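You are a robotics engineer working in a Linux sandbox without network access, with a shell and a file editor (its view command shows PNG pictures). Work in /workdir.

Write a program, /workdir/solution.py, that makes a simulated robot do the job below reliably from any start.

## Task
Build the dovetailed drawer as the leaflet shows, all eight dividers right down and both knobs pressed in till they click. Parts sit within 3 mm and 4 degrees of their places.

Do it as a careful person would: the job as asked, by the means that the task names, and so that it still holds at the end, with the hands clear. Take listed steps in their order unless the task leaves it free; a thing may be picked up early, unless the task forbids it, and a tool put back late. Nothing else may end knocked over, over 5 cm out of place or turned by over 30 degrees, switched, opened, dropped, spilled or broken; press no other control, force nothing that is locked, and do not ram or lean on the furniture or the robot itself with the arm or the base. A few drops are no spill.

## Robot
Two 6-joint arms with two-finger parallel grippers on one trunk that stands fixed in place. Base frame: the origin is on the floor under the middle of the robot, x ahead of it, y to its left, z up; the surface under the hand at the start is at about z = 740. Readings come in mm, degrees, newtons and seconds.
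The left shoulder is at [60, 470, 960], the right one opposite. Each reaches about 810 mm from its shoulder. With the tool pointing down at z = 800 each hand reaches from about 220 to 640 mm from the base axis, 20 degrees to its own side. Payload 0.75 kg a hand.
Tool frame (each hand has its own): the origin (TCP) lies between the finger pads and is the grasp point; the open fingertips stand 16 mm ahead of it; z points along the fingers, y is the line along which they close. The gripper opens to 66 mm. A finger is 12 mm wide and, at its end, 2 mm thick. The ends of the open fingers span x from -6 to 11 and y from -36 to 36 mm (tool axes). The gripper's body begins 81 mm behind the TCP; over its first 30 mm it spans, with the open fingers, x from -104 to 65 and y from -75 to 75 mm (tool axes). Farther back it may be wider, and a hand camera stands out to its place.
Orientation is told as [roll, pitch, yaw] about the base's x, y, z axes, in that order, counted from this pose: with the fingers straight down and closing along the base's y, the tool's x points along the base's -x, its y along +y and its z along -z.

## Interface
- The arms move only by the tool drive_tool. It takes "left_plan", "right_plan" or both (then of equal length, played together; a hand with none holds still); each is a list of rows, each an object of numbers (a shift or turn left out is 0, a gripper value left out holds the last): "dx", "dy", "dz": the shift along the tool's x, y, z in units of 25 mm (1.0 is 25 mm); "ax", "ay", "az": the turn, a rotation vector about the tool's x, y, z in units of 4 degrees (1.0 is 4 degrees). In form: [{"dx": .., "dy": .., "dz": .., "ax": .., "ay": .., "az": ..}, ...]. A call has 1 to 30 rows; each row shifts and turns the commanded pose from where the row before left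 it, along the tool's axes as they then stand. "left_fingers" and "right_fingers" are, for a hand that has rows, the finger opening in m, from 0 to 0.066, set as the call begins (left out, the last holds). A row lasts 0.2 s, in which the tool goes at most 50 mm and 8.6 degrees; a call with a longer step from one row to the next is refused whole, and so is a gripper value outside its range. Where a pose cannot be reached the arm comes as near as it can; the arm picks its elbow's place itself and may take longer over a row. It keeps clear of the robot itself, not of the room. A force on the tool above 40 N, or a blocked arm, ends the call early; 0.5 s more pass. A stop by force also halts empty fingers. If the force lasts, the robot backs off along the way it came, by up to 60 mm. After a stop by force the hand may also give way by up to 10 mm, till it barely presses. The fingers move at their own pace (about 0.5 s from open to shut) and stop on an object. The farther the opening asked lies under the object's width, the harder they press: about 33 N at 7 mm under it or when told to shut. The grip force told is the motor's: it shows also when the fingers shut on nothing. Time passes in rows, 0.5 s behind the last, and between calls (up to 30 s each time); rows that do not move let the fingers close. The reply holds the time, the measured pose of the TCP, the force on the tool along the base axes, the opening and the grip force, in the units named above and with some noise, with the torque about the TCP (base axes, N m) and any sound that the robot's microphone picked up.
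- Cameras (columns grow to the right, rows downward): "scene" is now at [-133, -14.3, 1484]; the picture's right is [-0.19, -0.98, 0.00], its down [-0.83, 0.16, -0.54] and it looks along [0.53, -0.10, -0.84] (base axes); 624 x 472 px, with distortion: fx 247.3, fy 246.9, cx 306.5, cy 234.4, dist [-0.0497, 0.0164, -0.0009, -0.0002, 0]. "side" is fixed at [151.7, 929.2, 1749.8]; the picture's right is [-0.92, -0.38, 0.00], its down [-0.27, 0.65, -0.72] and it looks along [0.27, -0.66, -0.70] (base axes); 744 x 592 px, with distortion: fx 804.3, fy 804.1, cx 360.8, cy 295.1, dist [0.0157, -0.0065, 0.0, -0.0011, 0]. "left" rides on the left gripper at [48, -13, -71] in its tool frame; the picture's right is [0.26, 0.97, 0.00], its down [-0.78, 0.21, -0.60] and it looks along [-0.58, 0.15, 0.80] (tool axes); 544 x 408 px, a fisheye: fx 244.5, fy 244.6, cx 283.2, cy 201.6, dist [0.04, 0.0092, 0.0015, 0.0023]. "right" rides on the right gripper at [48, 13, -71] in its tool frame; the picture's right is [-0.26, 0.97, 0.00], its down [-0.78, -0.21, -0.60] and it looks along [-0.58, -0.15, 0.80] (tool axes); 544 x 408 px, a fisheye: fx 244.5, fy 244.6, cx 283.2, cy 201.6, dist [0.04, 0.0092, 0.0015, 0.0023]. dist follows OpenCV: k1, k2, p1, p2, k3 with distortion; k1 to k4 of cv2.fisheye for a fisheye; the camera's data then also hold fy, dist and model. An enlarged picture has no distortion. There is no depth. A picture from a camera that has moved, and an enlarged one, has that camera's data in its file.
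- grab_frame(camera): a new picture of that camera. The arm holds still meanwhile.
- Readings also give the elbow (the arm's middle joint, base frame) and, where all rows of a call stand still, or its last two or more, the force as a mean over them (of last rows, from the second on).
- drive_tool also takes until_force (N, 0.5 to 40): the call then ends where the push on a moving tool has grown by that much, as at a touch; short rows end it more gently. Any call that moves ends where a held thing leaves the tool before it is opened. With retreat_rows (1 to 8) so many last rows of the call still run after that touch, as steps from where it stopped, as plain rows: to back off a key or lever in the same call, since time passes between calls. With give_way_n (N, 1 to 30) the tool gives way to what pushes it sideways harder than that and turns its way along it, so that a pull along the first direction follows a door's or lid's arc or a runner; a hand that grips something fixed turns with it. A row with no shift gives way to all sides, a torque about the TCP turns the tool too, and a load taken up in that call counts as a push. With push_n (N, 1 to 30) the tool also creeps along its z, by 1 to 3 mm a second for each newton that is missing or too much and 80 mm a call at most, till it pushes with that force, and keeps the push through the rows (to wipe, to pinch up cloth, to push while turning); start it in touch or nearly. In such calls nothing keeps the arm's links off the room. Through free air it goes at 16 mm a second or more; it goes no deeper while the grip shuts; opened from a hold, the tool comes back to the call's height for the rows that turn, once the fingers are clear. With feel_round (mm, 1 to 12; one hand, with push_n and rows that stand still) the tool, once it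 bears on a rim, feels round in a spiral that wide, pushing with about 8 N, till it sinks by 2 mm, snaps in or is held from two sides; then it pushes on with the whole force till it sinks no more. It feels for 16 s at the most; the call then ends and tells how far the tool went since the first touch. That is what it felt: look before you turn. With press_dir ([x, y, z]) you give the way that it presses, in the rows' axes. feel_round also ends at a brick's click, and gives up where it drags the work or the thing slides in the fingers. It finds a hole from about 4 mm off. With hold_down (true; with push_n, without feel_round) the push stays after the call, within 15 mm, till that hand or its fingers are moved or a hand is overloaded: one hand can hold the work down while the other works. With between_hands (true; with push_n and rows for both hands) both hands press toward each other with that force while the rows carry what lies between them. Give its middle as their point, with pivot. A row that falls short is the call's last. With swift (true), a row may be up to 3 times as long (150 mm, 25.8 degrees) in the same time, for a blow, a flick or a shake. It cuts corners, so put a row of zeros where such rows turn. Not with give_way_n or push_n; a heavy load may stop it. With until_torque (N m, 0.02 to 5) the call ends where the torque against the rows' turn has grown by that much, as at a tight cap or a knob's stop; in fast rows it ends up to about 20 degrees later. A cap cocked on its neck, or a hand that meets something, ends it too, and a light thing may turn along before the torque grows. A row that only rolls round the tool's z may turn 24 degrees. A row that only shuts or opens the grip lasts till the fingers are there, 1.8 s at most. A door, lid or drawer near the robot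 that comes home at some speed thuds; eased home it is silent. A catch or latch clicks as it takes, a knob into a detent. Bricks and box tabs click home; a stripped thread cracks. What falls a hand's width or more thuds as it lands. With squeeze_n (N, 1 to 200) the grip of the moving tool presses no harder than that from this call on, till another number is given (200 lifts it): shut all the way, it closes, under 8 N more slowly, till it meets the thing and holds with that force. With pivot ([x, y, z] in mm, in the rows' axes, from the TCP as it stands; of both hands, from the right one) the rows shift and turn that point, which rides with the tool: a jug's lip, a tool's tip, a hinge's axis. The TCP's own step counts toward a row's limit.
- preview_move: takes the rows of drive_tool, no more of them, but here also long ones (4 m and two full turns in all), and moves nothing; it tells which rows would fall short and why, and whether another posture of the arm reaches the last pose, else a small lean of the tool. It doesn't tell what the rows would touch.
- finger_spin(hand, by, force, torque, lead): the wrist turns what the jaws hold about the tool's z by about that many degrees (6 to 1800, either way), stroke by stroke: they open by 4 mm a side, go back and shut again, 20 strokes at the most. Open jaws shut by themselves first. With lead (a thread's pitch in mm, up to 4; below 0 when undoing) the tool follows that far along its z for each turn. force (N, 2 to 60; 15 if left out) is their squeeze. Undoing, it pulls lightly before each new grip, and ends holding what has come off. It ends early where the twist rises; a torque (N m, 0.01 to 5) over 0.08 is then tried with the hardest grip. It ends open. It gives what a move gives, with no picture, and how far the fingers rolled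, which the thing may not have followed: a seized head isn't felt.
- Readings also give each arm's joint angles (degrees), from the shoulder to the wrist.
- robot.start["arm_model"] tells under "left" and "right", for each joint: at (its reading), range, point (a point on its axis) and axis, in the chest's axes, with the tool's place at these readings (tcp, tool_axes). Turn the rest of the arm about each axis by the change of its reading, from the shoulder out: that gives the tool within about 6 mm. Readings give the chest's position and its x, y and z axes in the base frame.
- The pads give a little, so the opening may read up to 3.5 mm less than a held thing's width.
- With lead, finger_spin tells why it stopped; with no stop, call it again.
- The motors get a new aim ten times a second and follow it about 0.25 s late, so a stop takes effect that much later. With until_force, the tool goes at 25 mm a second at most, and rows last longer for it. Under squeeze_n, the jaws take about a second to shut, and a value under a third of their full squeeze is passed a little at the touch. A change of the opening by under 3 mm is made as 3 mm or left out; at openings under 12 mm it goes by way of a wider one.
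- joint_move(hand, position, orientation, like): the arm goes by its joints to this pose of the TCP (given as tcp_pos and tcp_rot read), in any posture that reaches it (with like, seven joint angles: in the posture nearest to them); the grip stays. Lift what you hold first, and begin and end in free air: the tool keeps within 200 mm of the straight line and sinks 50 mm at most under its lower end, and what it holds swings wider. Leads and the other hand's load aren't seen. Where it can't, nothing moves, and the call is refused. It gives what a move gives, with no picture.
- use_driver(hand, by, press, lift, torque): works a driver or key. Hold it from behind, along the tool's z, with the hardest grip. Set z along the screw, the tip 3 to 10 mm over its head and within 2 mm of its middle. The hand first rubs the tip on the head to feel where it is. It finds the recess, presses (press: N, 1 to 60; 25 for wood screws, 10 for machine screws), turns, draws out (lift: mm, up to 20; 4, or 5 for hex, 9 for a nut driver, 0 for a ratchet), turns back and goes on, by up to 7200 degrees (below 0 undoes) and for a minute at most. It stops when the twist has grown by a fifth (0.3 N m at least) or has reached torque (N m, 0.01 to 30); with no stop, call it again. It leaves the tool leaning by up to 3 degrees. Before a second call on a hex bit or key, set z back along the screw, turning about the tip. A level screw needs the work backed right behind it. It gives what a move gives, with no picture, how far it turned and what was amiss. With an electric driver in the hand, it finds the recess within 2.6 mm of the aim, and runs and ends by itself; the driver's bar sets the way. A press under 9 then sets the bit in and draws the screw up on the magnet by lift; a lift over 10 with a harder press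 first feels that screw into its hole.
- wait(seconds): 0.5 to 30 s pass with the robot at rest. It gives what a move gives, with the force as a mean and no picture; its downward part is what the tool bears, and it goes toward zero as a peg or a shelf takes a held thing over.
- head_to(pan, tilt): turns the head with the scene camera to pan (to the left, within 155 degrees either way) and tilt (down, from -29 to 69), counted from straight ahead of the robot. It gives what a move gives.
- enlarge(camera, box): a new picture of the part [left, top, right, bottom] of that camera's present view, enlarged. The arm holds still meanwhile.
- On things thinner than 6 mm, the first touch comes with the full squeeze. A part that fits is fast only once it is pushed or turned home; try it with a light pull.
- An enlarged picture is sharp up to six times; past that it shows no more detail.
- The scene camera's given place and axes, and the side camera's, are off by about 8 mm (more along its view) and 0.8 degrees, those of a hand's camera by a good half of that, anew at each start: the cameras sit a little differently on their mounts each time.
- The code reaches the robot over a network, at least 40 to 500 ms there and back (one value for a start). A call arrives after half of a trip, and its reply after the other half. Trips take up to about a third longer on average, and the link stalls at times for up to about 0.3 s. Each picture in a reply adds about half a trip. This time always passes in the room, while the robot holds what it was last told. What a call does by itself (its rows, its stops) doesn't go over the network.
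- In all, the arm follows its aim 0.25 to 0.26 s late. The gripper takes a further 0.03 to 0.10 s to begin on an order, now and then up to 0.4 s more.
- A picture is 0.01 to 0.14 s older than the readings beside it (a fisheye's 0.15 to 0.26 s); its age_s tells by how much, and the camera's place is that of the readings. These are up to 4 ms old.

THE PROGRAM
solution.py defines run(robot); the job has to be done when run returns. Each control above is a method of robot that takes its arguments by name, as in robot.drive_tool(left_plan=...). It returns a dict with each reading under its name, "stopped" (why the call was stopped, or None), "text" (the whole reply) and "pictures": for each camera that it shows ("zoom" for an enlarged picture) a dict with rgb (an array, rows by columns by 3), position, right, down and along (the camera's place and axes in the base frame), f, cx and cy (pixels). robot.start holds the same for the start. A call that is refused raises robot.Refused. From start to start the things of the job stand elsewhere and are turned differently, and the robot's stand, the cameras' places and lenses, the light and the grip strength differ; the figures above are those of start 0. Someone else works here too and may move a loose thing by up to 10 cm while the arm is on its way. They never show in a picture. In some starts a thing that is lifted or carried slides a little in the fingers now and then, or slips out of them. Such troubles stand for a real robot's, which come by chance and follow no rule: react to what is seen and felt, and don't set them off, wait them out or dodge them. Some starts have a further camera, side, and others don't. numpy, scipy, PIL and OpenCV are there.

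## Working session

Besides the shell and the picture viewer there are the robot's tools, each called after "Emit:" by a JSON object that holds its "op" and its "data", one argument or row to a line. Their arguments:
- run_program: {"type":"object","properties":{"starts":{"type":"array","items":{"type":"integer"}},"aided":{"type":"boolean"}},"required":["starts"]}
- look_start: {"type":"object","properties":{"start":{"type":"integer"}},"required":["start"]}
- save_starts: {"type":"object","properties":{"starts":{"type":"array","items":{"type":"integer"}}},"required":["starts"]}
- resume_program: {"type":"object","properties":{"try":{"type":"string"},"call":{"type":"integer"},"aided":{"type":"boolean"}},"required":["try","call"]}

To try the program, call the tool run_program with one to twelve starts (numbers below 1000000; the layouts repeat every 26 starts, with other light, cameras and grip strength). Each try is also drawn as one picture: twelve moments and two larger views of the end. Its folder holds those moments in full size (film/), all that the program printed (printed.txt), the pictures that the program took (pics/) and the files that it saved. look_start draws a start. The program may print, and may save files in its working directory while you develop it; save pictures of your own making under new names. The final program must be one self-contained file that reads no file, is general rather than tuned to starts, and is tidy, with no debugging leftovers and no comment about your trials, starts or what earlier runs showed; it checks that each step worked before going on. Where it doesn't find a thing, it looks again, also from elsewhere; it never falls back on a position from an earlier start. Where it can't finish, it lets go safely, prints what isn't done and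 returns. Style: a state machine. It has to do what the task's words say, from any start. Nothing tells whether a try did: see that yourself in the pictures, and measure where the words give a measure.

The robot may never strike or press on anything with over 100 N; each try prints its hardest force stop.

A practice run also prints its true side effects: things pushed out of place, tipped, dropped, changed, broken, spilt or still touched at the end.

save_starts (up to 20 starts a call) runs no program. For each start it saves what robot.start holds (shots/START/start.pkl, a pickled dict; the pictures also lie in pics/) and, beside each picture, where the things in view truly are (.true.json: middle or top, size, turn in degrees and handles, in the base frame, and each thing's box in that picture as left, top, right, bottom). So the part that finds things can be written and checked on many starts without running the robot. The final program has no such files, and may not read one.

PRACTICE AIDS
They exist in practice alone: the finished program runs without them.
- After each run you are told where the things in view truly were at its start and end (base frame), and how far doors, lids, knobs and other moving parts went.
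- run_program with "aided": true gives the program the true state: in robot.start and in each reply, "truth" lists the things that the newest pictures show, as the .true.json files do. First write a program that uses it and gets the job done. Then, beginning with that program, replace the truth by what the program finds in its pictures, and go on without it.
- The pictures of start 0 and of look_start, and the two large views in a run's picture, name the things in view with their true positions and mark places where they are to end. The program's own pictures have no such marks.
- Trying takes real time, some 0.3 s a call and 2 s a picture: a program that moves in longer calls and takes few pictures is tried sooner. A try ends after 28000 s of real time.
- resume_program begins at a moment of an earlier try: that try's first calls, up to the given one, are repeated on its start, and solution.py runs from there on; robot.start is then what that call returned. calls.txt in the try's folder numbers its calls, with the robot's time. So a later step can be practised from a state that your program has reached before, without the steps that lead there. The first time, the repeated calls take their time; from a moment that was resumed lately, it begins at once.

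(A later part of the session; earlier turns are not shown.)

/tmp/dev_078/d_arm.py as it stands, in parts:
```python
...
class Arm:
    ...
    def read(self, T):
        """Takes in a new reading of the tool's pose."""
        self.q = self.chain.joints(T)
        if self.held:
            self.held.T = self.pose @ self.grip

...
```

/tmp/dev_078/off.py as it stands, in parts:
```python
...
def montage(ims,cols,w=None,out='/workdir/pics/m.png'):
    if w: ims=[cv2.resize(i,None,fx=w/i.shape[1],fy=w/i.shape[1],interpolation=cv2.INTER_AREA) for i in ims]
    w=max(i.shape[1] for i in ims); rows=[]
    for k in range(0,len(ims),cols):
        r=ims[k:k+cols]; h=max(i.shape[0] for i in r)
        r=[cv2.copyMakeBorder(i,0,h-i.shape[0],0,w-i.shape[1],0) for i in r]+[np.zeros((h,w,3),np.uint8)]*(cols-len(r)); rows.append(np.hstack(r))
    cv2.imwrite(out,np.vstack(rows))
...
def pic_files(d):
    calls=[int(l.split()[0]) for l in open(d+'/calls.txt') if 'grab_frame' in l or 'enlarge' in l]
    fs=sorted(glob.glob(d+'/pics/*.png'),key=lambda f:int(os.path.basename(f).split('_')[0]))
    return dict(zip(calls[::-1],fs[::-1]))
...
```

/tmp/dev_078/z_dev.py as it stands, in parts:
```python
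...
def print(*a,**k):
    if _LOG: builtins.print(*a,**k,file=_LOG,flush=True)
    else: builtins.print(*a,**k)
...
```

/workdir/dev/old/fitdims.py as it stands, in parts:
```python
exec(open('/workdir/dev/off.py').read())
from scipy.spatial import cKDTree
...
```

Emit:
{"op": "run_program", "data": {
  "starts": [209,210,211,212,213,214,215,216,217,218,219,220]
}}

```text
start 209: the program ran to its end; ended at 1358 s after 711 calls; force stops 0; side effects: none; picture: runs/078_start209/film.png
truly, at the start (base frame, mm): oak drawer bottom middle [398.0, -32.0, 745.0], turned 52.0 degrees; dovetailed side middle [460.0, 146.0, 768.0], turned -95.0 degrees; dovetailed side middle [543.0, -220.0, 768.0], turned 90.0 degrees; ash back board middle [581.0, 349.0, 768.0], turned -174.0 degrees; walnut face board middle [472.0, -500.0, 768.0], turned -164.0 degrees; long divider middle [478.0, 278.0, 767.0], turned 6.0 degrees; long divider middle [482.0, 243.0, 767.0], turned 6.0 degrees; long divider middle [486.0, 208.0, 767.0], turned 6.0 degrees; short divider middle [483.0, -272.0, 767.0], turned -5.0 degrees; short divider middle [481.0, -307.0, 767.0], turned -5.0 degrees; short divider middle [478.0, -341.0, 767.0], turned -5.0 degrees; short divider middle [475.0, -376.0, 767.0], turned -5.0 degrees; short divider middle [472.0, -411.0, 767.0], turned -5.0 degrees; turned knob middle [623.0, -334.0, 760.0], turned -88.0 degrees; turned knob middle [625.0, -394.0, 760.0], turned -88.0 degrees; wide grooved holder middle [478.0, -341.0, 749.0], turned -95.0 degrees
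truly, at the end (base frame, mm): oak drawer bottom middle [366.0, 8.0, 745.0], turned -3.0 degrees; dovetailed side middle [245.0, 14.0, 768.0], turned -3.0 degrees; dovetailed side middle [487.0, 1.0, 768.0], turned 177.0 degrees; ash back board middle [371.0, 93.0, 768.0], turned 177.0 degrees; walnut face board middle [362.0, -77.0, 768.0], turned -3.0 degrees; long divider middle [368.0, 46.0, 770.0], turned -3.0 degrees; long divider middle [366.0, 7.0, 770.0], turned -3.0 degrees; long divider middle [364.0, -32.0, 770.0], turned -3.0 degrees; short divider middle [287.0, 11.0, 770.0], turned 87.0 degrees; short divider middle [327.0, 9.0, 770.0], turned 87.0 degrees; short divider middle [445.0, 3.0, 770.0], turned 87.0 degrees; short divider middle [366.0, 7.0, 770.0], turned 87.0 degrees; short divider middle [405.0, 5.0, 770.0], turned 87.0 degrees; turned knob middle [302.0, -90.0, 768.0], turned -3.0 degrees; turned knob middle [420.0, -96.0, 768.0], turned -3.0 degrees; wide grooved holder middle [477.0, -343.0, 749.0], turned -95.0 degrees
The drawer is built.

start 210: the program ran to its end; ended at 1392 s after 741 calls; force stops 0; side effects: none; picture: runs/078_start210/film.png
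truly, at the start (base frame, mm): oak drawer bottom middle [516.0, -18.0, 745.0], turned -25.0 degrees; dovetailed side middle [486.0, 143.0, 768.0], turned -85.0 degrees; dovetailed side middle [556.0, -177.0, 768.0], turned 102.0 degrees; ash back board middle [538.0, 375.0, 768.0], turned -2.0 degrees; walnut face board middle [524.0, -502.0, 768.0], turned 172.0 degrees; long divider middle [447.0, 299.0, 767.0], turned -8.0 degrees; long divider middle [442.0, 265.0, 767.0], turned -8.0 degrees; long divider middle [437.0, 230.0, 767.0], turned -8.0 degrees; short divider middle [484.0, -269.0, 767.0], turned 12.0 degrees; short divider middle [492.0, -303.0, 767.0], turned 12.0 degrees; short divider middle [499.0, -338.0, 767.0], turned 12.0 degrees; short divider middle [506.0, -372.0, 767.0], turned 12.0 degrees; short divider middle [513.0, -406.0, 767.0], turned 12.0 degrees; turned knob middle [770.0, -309.0, 760.0], turned -88.0 degrees; turned knob middle [772.0, -369.0, 760.0], turned -88.0 degrees; narrow grooved holder middle [442.0, 265.0, 749.0], turned -98.0 degrees
truly, at the end (base frame, mm): oak drawer bottom middle [373.0, 1.0, 745.0], turned 3.0 degrees; dovetailed side middle [495.0, 6.0, 768.0], turned -177.0 degrees; dovetailed side middle [252.0, -5.0, 768.0], turned 3.0 degrees; ash back board middle [370.0, 86.0, 768.0], turned -177.0 degrees; walnut face board middle [378.0, -84.0, 768.0], turned 3.0 degrees; long divider middle [375.0, -39.0, 770.0], turned 3.0 degrees; long divider middle [373.0, 0.0, 770.0], turned -177.0 degrees; long divider middle [371.0, 39.0, 770.0], turned 3.0 degrees; short divider middle [452.0, 4.0, 770.0], turned 93.0 degrees; short divider middle [412.0, 2.0, 770.0], turned 93.0 degrees; short divider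 middle [373.0, 0.0, 770.0], turned 93.0 degrees; short divider middle [295.0, -3.0, 770.0], turned 93.0 degrees; short divider middle [334.0, -2.0, 770.0], turned 93.0 degrees; turned knob middle [319.0, -103.0, 768.0], turned 3.0 degrees; turned knob middle [437.0, -98.0, 768.0], turned 3.0 degrees; wide grooved holder middle [499.0, -338.0, 749.0], turned -78.0 degrees
long divider 2: the left arm was stopped: stopped in row 4 (left hand): the held thing left the tool; the commanded pose is now the measured one
The drawer is built.

start 211: the program ran to its end; ended at 1469 s after 748 calls; force stops 0; side effects: none; picture: runs/078_start211/film.png
truly, at the start (base frame, mm): oak drawer bottom middle [451.0, 14.0, 745.0], turned 51.0 degrees; dovetailed side middle [591.0, 219.0, 768.0], turned -86.0 degrees; dovetailed side middle [472.0, -167.0, 768.0], turned 93.0 degrees; ash back board middle [581.0, 496.0, 768.0], turned 127.0 degrees; walnut face board middle [500.0, -448.0, 768.0], turned -174.0 degrees; long divider middle [585.0, 339.0, 767.0], turned 2.0 degrees; long divider middle [586.0, 304.0, 767.0], turned 2.0 degrees; long divider middle [588.0, 269.0, 767.0], turned 2.0 degrees; short divider middle [447.0, -229.0, 767.0], turned 2.0 degrees; short divider middle [448.0, -264.0, 767.0], turned 2.0 degrees; short divider middle [449.0, -299.0, 767.0], turned 2.0 degrees; short divider middle [450.0, -334.0, 767.0], turned 2.0 degrees; short divider middle [451.0, -369.0, 767.0], turned 2.0 degrees; turned knob middle [581.0, -279.0, 760.0], turned -91.0 degrees; turned knob middle [580.0, -339.0, 760.0], turned -91.0 degrees; wide grooved holder middle [449.0, -299.0, 749.0], turned -88.0 degrees
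truly, at the end (base frame, mm): oak drawer bottom middle [370.0, 3.0, 745.0], turned 0.0 degrees; dovetailed side middle [248.0, 3.0, 768.0], turned 0.0 degrees; dovetailed side middle [491.0, 2.0, 768.0], turned 180.0 degrees; ash back board middle [370.0, 86.0, 768.0], turned 180.0 degrees; walnut face board middle [369.0, -81.0, 768.0], turned 0.0 degrees; long divider middle [369.0, 41.0, 770.0], turned 180.0 degrees; long divider middle [369.0, 2.0, 770.0], turned 0.0 degrees; long divider middle [369.0, -37.0, 770.0], turned 0.0 degrees; short divider middle [409.0, 2.0, 770.0], turned -90.0 degrees; short divider middle [448.0, 2.0, 770.0], turned -90.0 degrees; short divider middle [369.0, 2.0, 770.0], turned 90.0 degrees; short divider middle [330.0, 3.0, 770.0], turned 90.0 degrees; short divider middle [291.0, 3.0, 770.0], turned 90.0 degrees; turned knob middle [428.0, -98.0, 768.0], turned 0.0 degrees; turned knob middle [310.0, -98.0, 768.0], turned 0.0 degrees; wide grooved holder middle [449.0, -302.0, 749.0], turned -88.0 degrees
The drawer is built.

start 212: the program ran to its end; ended at 1610 s after 744 calls; force stops 0; side effects: none; picture: runs/078_start212/film.png
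truly, at the start (base frame, mm): oak drawer bottom middle [408.0, -9.0, 745.0], turned 180.0 degrees; dovetailed side middle [427.0, 128.0, 768.0], turned -89.0 degrees; dovetailed side middle [403.0, -183.0, 768.0], turned 92.0 degrees; ash back board middle [605.0, 465.0, 768.0], turned -49.0 degrees; walnut face board middle [639.0, -476.0, 768.0], turned -168.0 degrees; long divider middle [555.0, 281.0, 767.0], turned -8.0 degrees; long divider middle [550.0, 247.0, 767.0], turned -8.0 degrees; long divider middle [545.0, 212.0, 767.0], turned -8.0 degrees; short divider middle [456.0, -262.0, 767.0], turned -1.0 degrees; short divider middle [455.0, -297.0, 767.0], turned -1.0 degrees; short divider middle [454.0, -332.0, 767.0], turned -1.0 degrees; short divider middle [453.0, -367.0, 767.0], turned -1.0 degrees; short divider middle [452.0, -402.0, 767.0], turned -1.0 degrees; turned knob middle [592.0, -275.0, 760.0], turned -75.0 degrees; turned knob middle [608.0, -333.0, 760.0], turned -75.0 degrees; wide grooved holder middle [454.0, -332.0, 749.0], turned -91.0 degrees
truly, at the end (base frame, mm): oak drawer bottom middle [374.0, 2.0, 745.0], turned 178.0 degrees; dovetailed side middle [495.0, -2.0, 768.0], turned 178.0 degrees; dovetailed side middle [252.0, 7.0, 768.0], turned -2.0 degrees; ash back board middle [377.0, 86.0, 768.0], turned 178.0 degrees; walnut face board middle [371.0, -82.0, 768.0], turned -2.0 degrees; long divider middle [374.0, 2.0, 770.0], turned 178.0 degrees; long divider middle [375.0, 41.0, 770.0], turned 178.0 degrees; long divider middle [373.0, -37.0, 770.0], turned -2.0 degrees; short divider middle [413.0, 1.0, 770.0], turned 88.0 degrees; short divider middle [452.0, 0.0, 770.0], turned 88.0 degrees; short divider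 middle [374.0, 2.0, 770.0], turned 88.0 degrees; short divider middle [334.0, 3.0, 770.0], turned 88.0 degrees; short divider middle [295.0, 5.0, 770.0], turned 88.0 degrees; turned knob middle [429.0, -101.0, 768.0], turned -2.0 degrees; turned knob middle [311.0, -97.0, 768.0], turned -2.0 degrees; wide grooved holder middle [454.0, -332.0, 749.0], turned -91.0 degrees
long divider 1: its end does not find the groove
The drawer is built.

start 213: the program ran to its end; ended at 1341 s after 758 calls; force stops 0; side effects: none; picture: runs/078_start213/film.png
truly, at the start (base frame, mm): oak drawer bottom middle [477.0, -13.0, 745.0], turned 100.0 degrees; dovetailed side middle [471.0, 149.0, 768.0], turned -93.0 degrees; dovetailed side middle [563.0, -174.0, 768.0], turned 85.0 degrees; ash back board middle [601.0, 362.0, 768.0], turned 6.0 degrees; walnut face board middle [537.0, -479.0, 768.0], turned -177.0 degrees; long divider middle [487.0, 296.0, 767.0], turned 4.0 degrees; long divider middle [489.0, 262.0, 767.0], turned 4.0 degrees; long divider middle [491.0, 227.0, 767.0], turned 4.0 degrees; short divider middle [367.0, -265.0, 767.0], turned 8.0 degrees; short divider middle [372.0, -299.0, 767.0], turned 8.0 degrees; short divider middle [376.0, -334.0, 767.0], turned 8.0 degrees; short divider middle [381.0, -369.0, 767.0], turned 8.0 degrees; short divider middle [386.0, -403.0, 767.0], turned 8.0 degrees; turned knob middle [520.0, -246.0, 760.0], turned -84.0 degrees; turned knob middle [526.0, -306.0, 760.0], turned -84.0 degrees; wide grooved holder middle [376.0, -334.0, 749.0], turned -82.0 degrees
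truly, at the end (base frame, mm): oak drawer bottom middle [378.0, 13.0, 745.0], turned -180.0 degrees; dovetailed side middle [499.0, 14.0, 768.0], turned -180.0 degrees; dovetailed side middle [257.0, 13.0, 768.0], turned 0.0 degrees; ash back board middle [377.0, 96.0, 768.0], turned -180.0 degrees; walnut face board middle [379.0, -71.0, 768.0], turned 0.0 degrees; long divider middle [378.0, -26.0, 770.0], turned -180.0 degrees; long divider middle [377.0, 52.0, 770.0], turned 0.0 degrees; long divider middle [378.0, 13.0, 770.0], turned 0.0 degrees; short divider middle [456.0, 13.0, 770.0], turned 91.0 degrees; short divider middle [417.0, 13.0, 770.0], turned 91.0 degrees; short divider middle [378.0, 13.0, 770.0], turned 91.0 degrees; short divider middle [338.0, 13.0, 770.0], turned 91.0 degrees; short divider middle [299.0, 13.0, 770.0], turned 91.0 degrees; turned knob middle [438.0, -87.0, 768.0], turned 0.0 degrees; turned knob middle [320.0, -88.0, 768.0], turned 0.0 degrees; wide grooved holder middle [376.0, -334.0, 749.0], turned -82.0 degrees
short divider 4: it sticks on the way down
The drawer is built.

start 214: the program ran to its end; ended at 1390 s after 745 calls; force stops 0; side effects: none; picture: runs/078_start214/film.png
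truly, at the start (base frame, mm): oak drawer bottom middle [409.0, 55.0, 745.0], turned 50.0 degrees; dovetailed side middle [484.0, 240.0, 768.0], turned -94.0 degrees; dovetailed side middle [516.0, -124.0, 768.0], turned 93.0 degrees; ash back board middle [694.0, 521.0, 768.0], turned 7.0 degrees; walnut face board middle [637.0, -390.0, 768.0], turned 166.0 degrees; long divider middle [486.0, 416.0, 767.0], turned -6.0 degrees; long divider middle [482.0, 381.0, 767.0], turned -6.0 degrees; long divider middle [478.0, 346.0, 767.0], turned -6.0 degrees; short divider middle [492.0, -169.0, 767.0], turned -3.0 degrees; short divider middle [490.0, -204.0, 767.0], turned -3.0 degrees; short divider middle [488.0, -239.0, 767.0], turned -3.0 degrees; short divider middle [486.0, -274.0, 767.0], turned -3.0 degrees; short divider middle [484.0, -309.0, 767.0], turned -3.0 degrees; turned knob middle [716.0, -212.0, 760.0], turned -51.0 degrees; turned knob middle [753.0, -259.0, 760.0], turned -51.0 degrees; narrow grooved holder middle [482.0, 381.0, 749.0], turned -96.0 degrees
truly, at the end (base frame, mm): oak drawer bottom middle [371.0, 23.0, 745.0], turned -2.0 degrees; dovetailed side middle [493.0, 19.0, 768.0], turned 178.0 degrees; dovetailed side middle [250.0, 27.0, 768.0], turned -2.0 degrees; ash back board middle [374.0, 106.0, 768.0], turned 178.0 degrees; walnut face board middle [369.0, -61.0, 768.0], turned -2.0 degrees; long divider middle [370.0, -16.0, 770.0], turned 178.0 degrees; long divider middle [373.0, 62.0, 770.0], turned 178.0 degrees; long divider middle [372.0, 23.0, 770.0], turned 178.0 degrees; short divider middle [411.0, 21.0, 770.0], turned 88.0 degrees; short divider middle [293.0, 25.0, 770.0], turned 88.0 degrees; short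 divider middle [450.0, 20.0, 770.0], turned -92.0 degrees; short divider middle [332.0, 24.0, 770.0], turned 88.0 degrees; short divider middle [371.0, 23.0, 770.0], turned 88.0 degrees; turned knob middle [428.0, -80.0, 768.0], turned -2.0 degrees; turned knob middle [310.0, -76.0, 768.0], turned -2.0 degrees; narrow grooved holder middle [482.0, 381.0, 749.0], turned -96.0 degrees
The drawer is built.

start 215: the program ran to its end; ended at 1478 s after 761 calls; force stops 0; side effects: none; picture: runs/078_start215/film.png
truly, at the start (base frame, mm): oak drawer bottom middle [426.0, 22.0, 745.0], turned -173.0 degrees; dovetailed side middle [543.0, 252.0, 768.0], turned -105.0 degrees; dovetailed side middle [616.0, -138.0, 768.0], turned 86.0 degrees; ash back board middle [459.0, 514.0, 768.0], turned -141.0 degrees; walnut face board middle [603.0, -401.0, 768.0], turned 170.0 degrees; long divider middle [497.0, 384.0, 767.0], turned 1.0 degrees; long divider middle [498.0, 349.0, 767.0], turned 1.0 degrees; long divider middle [499.0, 314.0, 767.0], turned 1.0 degrees; short divider middle [420.0, -174.0, 767.0], turned 1.0 degrees; short divider middle [421.0, -209.0, 767.0], turned 1.0 degrees; short divider middle [421.0, -244.0, 767.0], turned 1.0 degrees; short divider middle [422.0, -279.0, 767.0], turned 1.0 degrees; short divider middle [423.0, -314.0, 767.0], turned 1.0 degrees; turned knob middle [560.0, -239.0, 760.0], turned -97.0 degrees; turned knob middle [552.0, -299.0, 760.0], turned -97.0 degrees; wide grooved holder middle [421.0, -244.0, 749.0], turned -89.0 degrees
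truly, at the end (base frame, mm): oak drawer bottom middle [375.0, 21.0, 745.0], turned -177.0 degrees; dovetailed side middle [255.0, 14.0, 768.0], turned 3.0 degrees; dovetailed side middle [497.0, 28.0, 768.0], turned -177.0 degrees; ash back board middle [371.0, 104.0, 768.0], turned -177.0 degrees; walnut face board middle [381.0, -63.0, 768.0], turned 3.0 degrees; long divider middle [378.0, -19.0, 770.0], turned -177.0 degrees; long divider middle [374.0, 59.0, 770.0], turned -177.0 degrees; long divider middle [376.0, 20.0, 770.0], turned -177.0 degrees; short divider middle [415.0, 23.0, 770.0], turned 93.0 degrees; short divider middle [376.0, 20.0, 770.0], turned -87.0 degrees; short divider middle [454.0, 25.0, 770.0], turned -87.0 degrees; short divider middle [337.0, 18.0, 770.0], turned 94.0 degrees; short divider middle [298.0, 16.0, 770.0], turned 94.0 degrees; turned knob middle [323.0, -83.0, 768.0], turned 3.0 degrees; turned knob middle [441.0, -76.0, 768.0], turned 3.0 degrees; narrow grooved holder middle [498.0, 348.0, 749.0], turned -88.0 degrees
The drawer is built.

start 216: the program ran to its end; ended at 1388 s after 702 calls; force stops 0; side effects: none; picture: runs/078_start216/film.png
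truly, at the start (base frame, mm): oak drawer bottom middle [523.0, -77.0, 745.0], turned 132.0 degrees; dovetailed side middle [509.0, 109.0, 768.0], turned -89.0 degrees; dovetailed side middle [576.0, -259.0, 768.0], turned 90.0 degrees; ash back board middle [596.0, 302.0, 768.0], turned 7.0 degrees; walnut face board middle [562.0, -541.0, 768.0], turned 176.0 degrees; long divider middle [464.0, 225.0, 767.0], turned -2.0 degrees; long divider middle [462.0, 190.0, 767.0], turned -2.0 degrees; long divider middle [461.0, 155.0, 767.0], turned -2.0 degrees; short divider middle [465.0, -323.0, 767.0], turned -1.0 degrees; short divider middle [465.0, -358.0, 767.0], turned -1.0 degrees; short divider middle [464.0, -393.0, 767.0], turned -1.0 degrees; short divider middle [463.0, -428.0, 767.0], turned -1.0 degrees; short divider middle [463.0, -463.0, 767.0], turned -1.0 degrees; turned knob middle [599.0, -391.0, 760.0], turned -95.0 degrees; turned knob middle [593.0, -451.0, 760.0], turned -95.0 degrees; wide grooved holder middle [464.0, -393.0, 749.0], turned -91.0 degrees
truly, at the end (base frame, mm): oak drawer bottom middle [386.0, -7.0, 745.0], turned -180.0 degrees; dovetailed side middle [265.0, -8.0, 768.0], turned 0.0 degrees; dovetailed side middle [508.0, -7.0, 768.0], turned -180.0 degrees; ash back board middle [386.0, 76.0, 768.0], turned -179.0 degrees; walnut face board middle [387.0, -93.0, 768.0], turned 0.0 degrees; long divider middle [387.0, -46.0, 770.0], turned 0.0 degrees; long divider middle [387.0, -7.0, 770.0], turned -180.0 degrees; long divider middle [386.0, 32.0, 770.0], turned -180.0 degrees; short divider middle [465.0, -7.0, 770.0], turned 90.0 degrees; short divider middle [426.0, -7.0, 770.0], turned 90.0 degrees; short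 divider middle [387.0, -6.0, 770.0], turned 91.0 degrees; short divider middle [348.0, -7.0, 770.0], turned 90.0 degrees; short divider middle [308.0, -8.0, 770.0], turned 90.0 degrees; turned knob middle [328.0, -110.0, 768.0], turned 0.0 degrees; turned knob middle [446.0, -110.0, 768.0], turned 0.0 degrees; wide grooved holder middle [464.0, -394.0, 749.0], turned -91.0 degrees
The drawer is built.

start 217: the program ran to its end; ended at 1647 s after 716 calls; force stops 0; side effects: none; picture: runs/078_start217/film.png
truly, at the start (base frame, mm): oak drawer bottom middle [464.0, 120.0, 745.0], turned 4.0 degrees; dovetailed side middle [675.0, 236.0, 768.0], turned -92.0 degrees; dovetailed side middle [576.0, -61.0, 768.0], turned 117.0 degrees; ash back board middle [608.0, 461.0, 768.0], turned 5.0 degrees; walnut face board middle [515.0, -389.0, 768.0], turned -177.0 degrees; long divider middle [477.0, 382.0, 767.0], turned -6.0 degrees; long divider middle [473.0, 347.0, 767.0], turned -6.0 degrees; long divider middle [470.0, 312.0, 767.0], turned -6.0 degrees; short divider middle [521.0, -160.0, 767.0], turned -1.0 degrees; short divider middle [520.0, -195.0, 767.0], turned -1.0 degrees; short divider middle [519.0, -230.0, 767.0], turned -1.0 degrees; short divider middle [518.0, -265.0, 767.0], turned -1.0 degrees; short divider middle [517.0, -300.0, 767.0], turned -1.0 degrees; turned knob middle [690.0, -256.0, 760.0], turned -86.0 degrees; turned knob middle [694.0, -316.0, 760.0], turned -86.0 degrees; narrow grooved holder middle [473.0, 347.0, 749.0], turned -96.0 degrees
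truly, at the end (base frame, mm): oak drawer bottom middle [382.0, 44.0, 745.0], turned 4.0 degrees; dovetailed side middle [261.0, 36.0, 768.0], turned 4.0 degrees; dovetailed side middle [503.0, 52.0, 768.0], turned -176.0 degrees; ash back board middle [377.0, 129.0, 768.0], turned -176.0 degrees; walnut face board middle [389.0, -40.0, 768.0], turned 4.0 degrees; long divider middle [385.0, 5.0, 770.0], turned -176.0 degrees; long divider middle [380.0, 82.0, 770.0], turned -176.0 degrees; long divider middle [382.0, 44.0, 770.0], turned -176.0 degrees; short divider middle [304.0, 38.0, 770.0], turned 94.0 degrees; short divider middle [343.0, 41.0, 770.0], turned 94.0 degrees; short divider middle [382.0, 43.0, 770.0], turned 94.0 degrees; short divider middle [422.0, 46.0, 770.0], turned 94.0 degrees; short divider middle [461.0, 48.0, 770.0], turned 94.0 degrees; turned knob middle [331.0, -61.0, 768.0], turned 4.0 degrees; turned knob middle [448.0, -53.0, 768.0], turned 4.0 degrees; narrow grooved holder middle [473.0, 347.0, 749.0], turned -96.0 degrees
short divider 1: its end does not find the groove
The drawer is built.

start 218: the program ran to its end; ended at 1396 s after 673 calls; force stops 0; side effects: none; picture: runs/078_start218/film.png
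truly, at the start (base frame, mm): oak drawer bottom middle [415.0, -70.0, 745.0], turned -162.0 degrees; dovetailed side middle [509.0, 94.0, 768.0], turned -98.0 degrees; dovetailed side middle [606.0, -285.0, 768.0], turned 92.0 degrees; ash back board middle [396.0, 428.0, 768.0], turned 166.0 degrees; walnut face board middle [561.0, -554.0, 768.0], turned 175.0 degrees; long divider middle [428.0, 255.0, 767.0], turned -11.0 degrees; long divider middle [422.0, 221.0, 767.0], turned -11.0 degrees; long divider middle [416.0, 186.0, 767.0], turned -11.0 degrees; short divider middle [439.0, -324.0, 767.0], turned -7.0 degrees; short divider middle [434.0, -359.0, 767.0], turned -7.0 degrees; short divider middle [430.0, -394.0, 767.0], turned -7.0 degrees; short divider middle [426.0, -428.0, 767.0], turned -7.0 degrees; short divider middle [422.0, -463.0, 767.0], turned -7.0 degrees; turned knob middle [724.0, -384.0, 760.0], turned -126.0 degrees; turned knob middle [689.0, -432.0, 760.0], turned -126.0 degrees; narrow grooved holder middle [422.0, 221.0, 749.0], turned -101.0 degrees
truly, at the end (base frame, mm): oak drawer bottom middle [400.0, -34.0, 745.0], turned 174.0 degrees; dovetailed side middle [279.0, -22.0, 768.0], turned -5.0 degrees; dovetailed side middle [521.0, -46.0, 768.0], turned 175.0 degrees; ash back board middle [408.0, 49.0, 768.0], turned 174.0 degrees; walnut face board middle [392.0, -119.0, 768.0], turned -6.0 degrees; long divider middle [400.0, -35.0, 770.0], turned 174.0 degrees; long divider middle [403.0, 4.0, 770.0], turned 174.0 degrees; long divider middle [396.0, -74.0, 770.0], turned -6.0 degrees; short divider middle [322.0, -27.0, 770.0], turned 85.0 degrees; short divider middle [361.0, -31.0, 770.0], turned 85.0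 degrees; short divider middle [400.0, -35.0, 770.0], turned 85.0 degrees; short divider middle [439.0, -38.0, 770.0], turned 85.0 degrees; short divider middle [478.0, -43.0, 770.0], turned 85.0 degrees; turned knob middle [331.0, -129.0, 768.0], turned -6.0 degrees; turned knob middle [449.0, -141.0, 768.0], turned -6.0 degrees; wide grooved holder middle [430.0, -394.0, 749.0], turned -97.0 degrees
The drawer is built.

start 219: the program ran to its end; ended at 1566 s after 682 calls; force stops 0; side effects: none; picture: runs/078_start219/film.png
truly, at the start (base frame, mm): oak drawer bottom middle [458.0, 59.0, 745.0], turned 179.0 degrees; dovetailed side middle [483.0, 215.0, 768.0], turned -63.0 degrees; dovetailed side middle [466.0, -107.0, 768.0], turned 83.0 degrees; ash back board middle [462.0, 490.0, 768.0], turned 11.0 degrees; walnut face board middle [568.0, -388.0, 768.0], turned -177.0 degrees; long divider middle [603.0, 400.0, 767.0], turned 1.0 degrees; long divider middle [603.0, 365.0, 767.0], turned 1.0 degrees; long divider middle [604.0, 330.0, 767.0], turned 1.0 degrees; short divider middle [464.0, -164.0, 767.0], turned -5.0 degrees; short divider middle [461.0, -199.0, 767.0], turned -5.0 degrees; short divider middle [459.0, -234.0, 767.0], turned -5.0 degrees; short divider middle [456.0, -269.0, 767.0], turned -5.0 degrees; short divider middle [453.0, -304.0, 767.0], turned -5.0 degrees; turned knob middle [665.0, -198.0, 760.0], turned -100.0 degrees; turned knob middle [655.0, -257.0, 760.0], turned -100.0 degrees; narrow grooved holder middle [603.0, 365.0, 749.0], turned -89.0 degrees
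truly, at the end (base frame, mm): oak drawer bottom middle [383.0, 18.0, 745.0], turned 179.0 degrees; dovetailed side middle [504.0, 16.0, 768.0], turned 179.0 degrees; dovetailed side middle [262.0, 20.0, 768.0], turned -1.0 degrees; ash back board middle [384.0, 102.0, 768.0], turned 179.0 degrees; walnut face board middle [381.0, -67.0, 768.0], turned 0.0 degrees; long divider middle [383.0, 56.0, 770.0], turned 179.0 degrees; long divider middle [383.0, 17.0, 770.0], turned -1.0 degrees; long divider middle [382.0, -22.0, 770.0], turned -1.0 degrees; short divider middle [304.0, 18.0, 770.0], turned 89.0 degrees; short divider middle [343.0, 18.0, 770.0], turned 89.0 degrees; short divider middle [383.0, 18.0, 770.0], turned 89.0 degrees; short divider middle [422.0, 17.0, 770.0], turned 89.0 degrees; short divider middle [462.0, 16.0, 770.0], turned 89.0 degrees; turned knob middle [322.0, -83.0, 768.0], turned 0.0 degrees; turned knob middle [440.0, -84.0, 768.0], turned 0.0 degrees; narrow grooved holder middle [603.0, 365.0, 749.0], turned -89.0 degrees
The drawer is built.

start 220: the program ran to its end; ended at 1317 s after 665 calls; force stops 0; side effects: none; picture: runs/078_start220/film.png
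truly, at the start (base frame, mm): oak drawer bottom middle [533.0, -15.0, 745.0], turned -163.0 degrees; dovetailed side middle [479.0, 145.0, 768.0], turned -74.0 degrees; dovetailed side middle [458.0, -166.0, 768.0], turned 85.0 degrees; ash back board middle [585.0, 432.0, 768.0], turned -177.0 degrees; walnut face board middle [502.0, -424.0, 768.0], turned -170.0 degrees; long divider middle [539.0, 330.0, 767.0], turned -8.0 degrees; long divider middle [534.0, 296.0, 767.0], turned -8.0 degrees; long divider middle [529.0, 261.0, 767.0], turned -8.0 degrees; short divider middle [445.0, -216.0, 767.0], turned 1.0 degrees; short divider middle [446.0, -251.0, 767.0], turned 1.0 degrees; short divider middle [446.0, -286.0, 767.0], turned 1.0 degrees; short divider middle [447.0, -321.0, 767.0], turned 1.0 degrees; short divider middle [448.0, -356.0, 767.0], turned 1.0 degrees; turned knob middle [728.0, -266.0, 760.0], turned -97.0 degrees; turned knob middle [720.0, -326.0, 760.0], turned -97.0 degrees; narrow grooved holder middle [534.0, 296.0, 749.0], turned -98.0 degrees
truly, at the end (base frame, mm): oak drawer bottom middle [387.0, 14.0, 745.0], turned -178.0 degrees; dovetailed side middle [508.0, 19.0, 768.0], turned -178.0 degrees; dovetailed side middle [266.0, 9.0, 768.0], turned 2.0 degrees; ash back board middle [383.0, 97.0, 768.0], turned -178.0 degrees; walnut face board middle [391.0, -70.0, 768.0], turned 2.0 degrees; long divider middle [386.0, 52.0, 770.0], turned -178.0 degrees; long divider middle [387.0, 13.0, 770.0], turned -178.0 degrees; long divider middle [389.0, -25.0, 770.0], turned 2.0 degrees; short divider middle [387.0, 14.0, 770.0], turned 92.0 degrees; short divider middle [348.0, 12.0, 770.0], turned 92.0 degrees; short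 divider middle [308.0, 10.0, 770.0], turned 92.0 degrees; short divider middle [426.0, 15.0, 770.0], turned 92.0 degrees; short divider middle [466.0, 17.0, 770.0], turned 92.0 degrees; turned knob middle [333.0, -89.0, 768.0], turned 2.0 degrees; turned knob middle [450.0, -84.0, 768.0], turned 2.0 degrees; wide grooved holder middle [446.0, -287.0, 749.0], turned -88.0 degrees
The drawer is built.
```

```bash
cd /workdir
cat > /tmp/m2.py <<'E'
import numpy as np
D={
209:"366 8 -3;245 14 -3;487 1 177;371 93 177;362 -77 -3;368 46 -3;366 7 -3;364 -32 -3;287 11 87;327 9 87;445 3 87;366 7 87;405 5 87;302 -90 -3;420 -96 -3",
210:"373 1 3;495 6 -177;252 -5 3;370 86 -177;378 -84 3;375 -39 3;373 0 -177;371 39 3;452 4 93;412 2 93;373 0 93;295 -3 93;334 -2 93;319 -103 3;437 -98 3",
211:"370 3 0;248 3 0;491 2 180;370 86 180;369 -81 0;369 41 180;369 2 0;369 -37 0;409 2 -90;448 2 -90;369 2 90;330 3 90;291 3 90;428 -98 0;310 -98 0",
212:"374 2 178;495 -2 178;252 7 -2;377 86 178;371 -82 -2;374 2 178;375 41 178;373 -37 -2;413 1 88;452 0 88;374 2 88;334 3 88;295 5 88;429 -101 -2;311 -97 -2",
213:"378 13 -180;499 14 -180;257 13 0;377 96 -180;379 -71 0;378 -26 -180;377 52 0;378 13 0;456 13 91;417 13 91;378 13 91;338 13 91;299 13 91;438 -87 0;320 -88 0",
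214:"371 23 -2;493 19 178;250 27 -2;374 106 178;369 -61 -2;370 -16 178;373 62 178;372 23 178;411 21 88;293 25 88;450 20 -92;332 24 88;371 23 88;428 -80 -2;310 -76 -2",
215:"375 21 -177;255 14 3;497 28 -177;371 104 -177;381 -63 3;378 -19 -177;374 59 -177;376 20 -177;415 23 93;376 20 -87;454 25 -87;337 18 94;298 16 94;323 -83 3;441 -76 3",
216:"386 -7 -180;265 -8 0;508 -7 -180;386 76 -179;387 -93 0;387 -46 0;387 -7 -180;386 32 -180;465 -7 90;426 -7 90;387 -6 91;348 -7 90;308 -8 90;328 -110 0;446 -110 0",
217:"382 44 4;261 36 4;503 52 -176;377 129 -176;389 -40 4;385 5 -176;380 82 -176;382 44 -176;304 38 94;343 41 94;382 43 94;422 46 94;461 48 94;331 -61 4;448 -53 4",
218:"400 -34 174;279 -22 -5;521 -46 175;408 49 174;392 -119 -6;400 -35 174;403 4 174;396 -74 -6;322 -27 85;361 -31 85;400 -35 85;439 -38 85;478 -43 85;331 -129 -6;449 -141 -6",
219:"383 18 179;504 16 179;262 20 -1;384 102 179;381 -67 0;383 56 179;383 17 -1;382 -22 -1;304 18 89;343 18 89;383 18 89;422 17 89;462 16 89;322 -83 0;440 -84 0",
220:"387 14 -178;508 19 -178;266 9 2;383 97 -178;391 -70 2;386 52 -178;387 13 -178;389 -25 2;387 14 92;348 12 92;308 10 92;426 15 92;466 17 92;333 -89 2;450 -84 2"}
seats=[[(0,0)],[(121,0),(-121,0)],[(0,83)],[(0,-84)],[(0,y) for y in(-39,0,39)],[(x*39.33,0) for x in range(-2,3)],[(59,-100.5),(-59,-100.5)]]
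kinds=[0,1,1,2,3,4,4,4,5,5,5,5,5,6,6]
for s,t in D.items():
    P=np.array([[float(v) for v in p.split()] for p in t.split(';')]); z=P[:,0]+1j*P[:,1]
    d=z[1]-z[2]; d*=np.sign(d.real); L=(z-z[0])/(d/abs(d))
    e=[min(abs(l-complex(*q)) for q in seats[k]) for l,k in zip(L,kinds)]
    a=(P[:,2]-np.degrees(np.angle(d))+45)%90-45
    print(s,'worst %.1f mm (part %d) %.1f deg'%(max(e),np.argmax(e),abs(a).max()),'knobs from face',np.round((L[4]-L[13:]).imag,1))
E
python /tmp/m2.py; ls runs/078_start210/film | tail -4; cmp solution.py /tmp/solution_078.py && echo same
```

```text
209 worst 2.2 mm (part 3) 0.1 deg knobs from face [16.2 15.9]
210 worst 2.2 mm (part 3) 0.4 deg knobs from face [16.3 16.7]
211 worst 1.5 mm (part 5) 0.2 deg knobs from face [16.8 17.2]
212 worst 1.2 mm (part 2) 0.1 deg knobs from face [16.8 17.2]
213 worst 0.8 mm (part 6) 0.8 deg knobs from face [16.2 16.8]
214 worst 1.5 mm (part 13) 0.1 deg knobs from face [17.  16.9]
215 worst 1.6 mm (part 12) 0.7 deg knobs from face [16.6 16.4]
216 worst 2.8 mm (part 14) 0.8 deg knobs from face [16.8 17.2]
217 worst 2.2 mm (part 3) 0.2 deg knobs from face [17.1 16.9]
218 worst 1.4 mm (part 4) 0.7 deg knobs from face [16.  16.3]
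219 worst 1.5 mm (part 13) 0.9 deg knobs from face [17. 16.]
220 worst 1.1 mm (part 5) 0.4 deg knobs from face [16.6 16.4]
08_851s.png
09_1055s.png
10_1238s.png
11_1392s.png
same
```

```bash
cd /workdir; cat > /tmp/v4.py <<'E'
exec(open('/workdir/dev/off.py').read())
ims=[]
for s in range(209,221):
    d=f'runs/078_start{s}'; P=pic_files(d); f=sorted(glob.glob(d+'/film/11_*.png'))[0]
    im=cv2.imread(f); cv2.putText(im,str(s),(5,30),0,1,(0,255,0),2); ims.append(im)
print(ims[0].shape); montage(ims,4,480)
E
python /tmp/v4.py
```

```text
(400, 640, 3)
```

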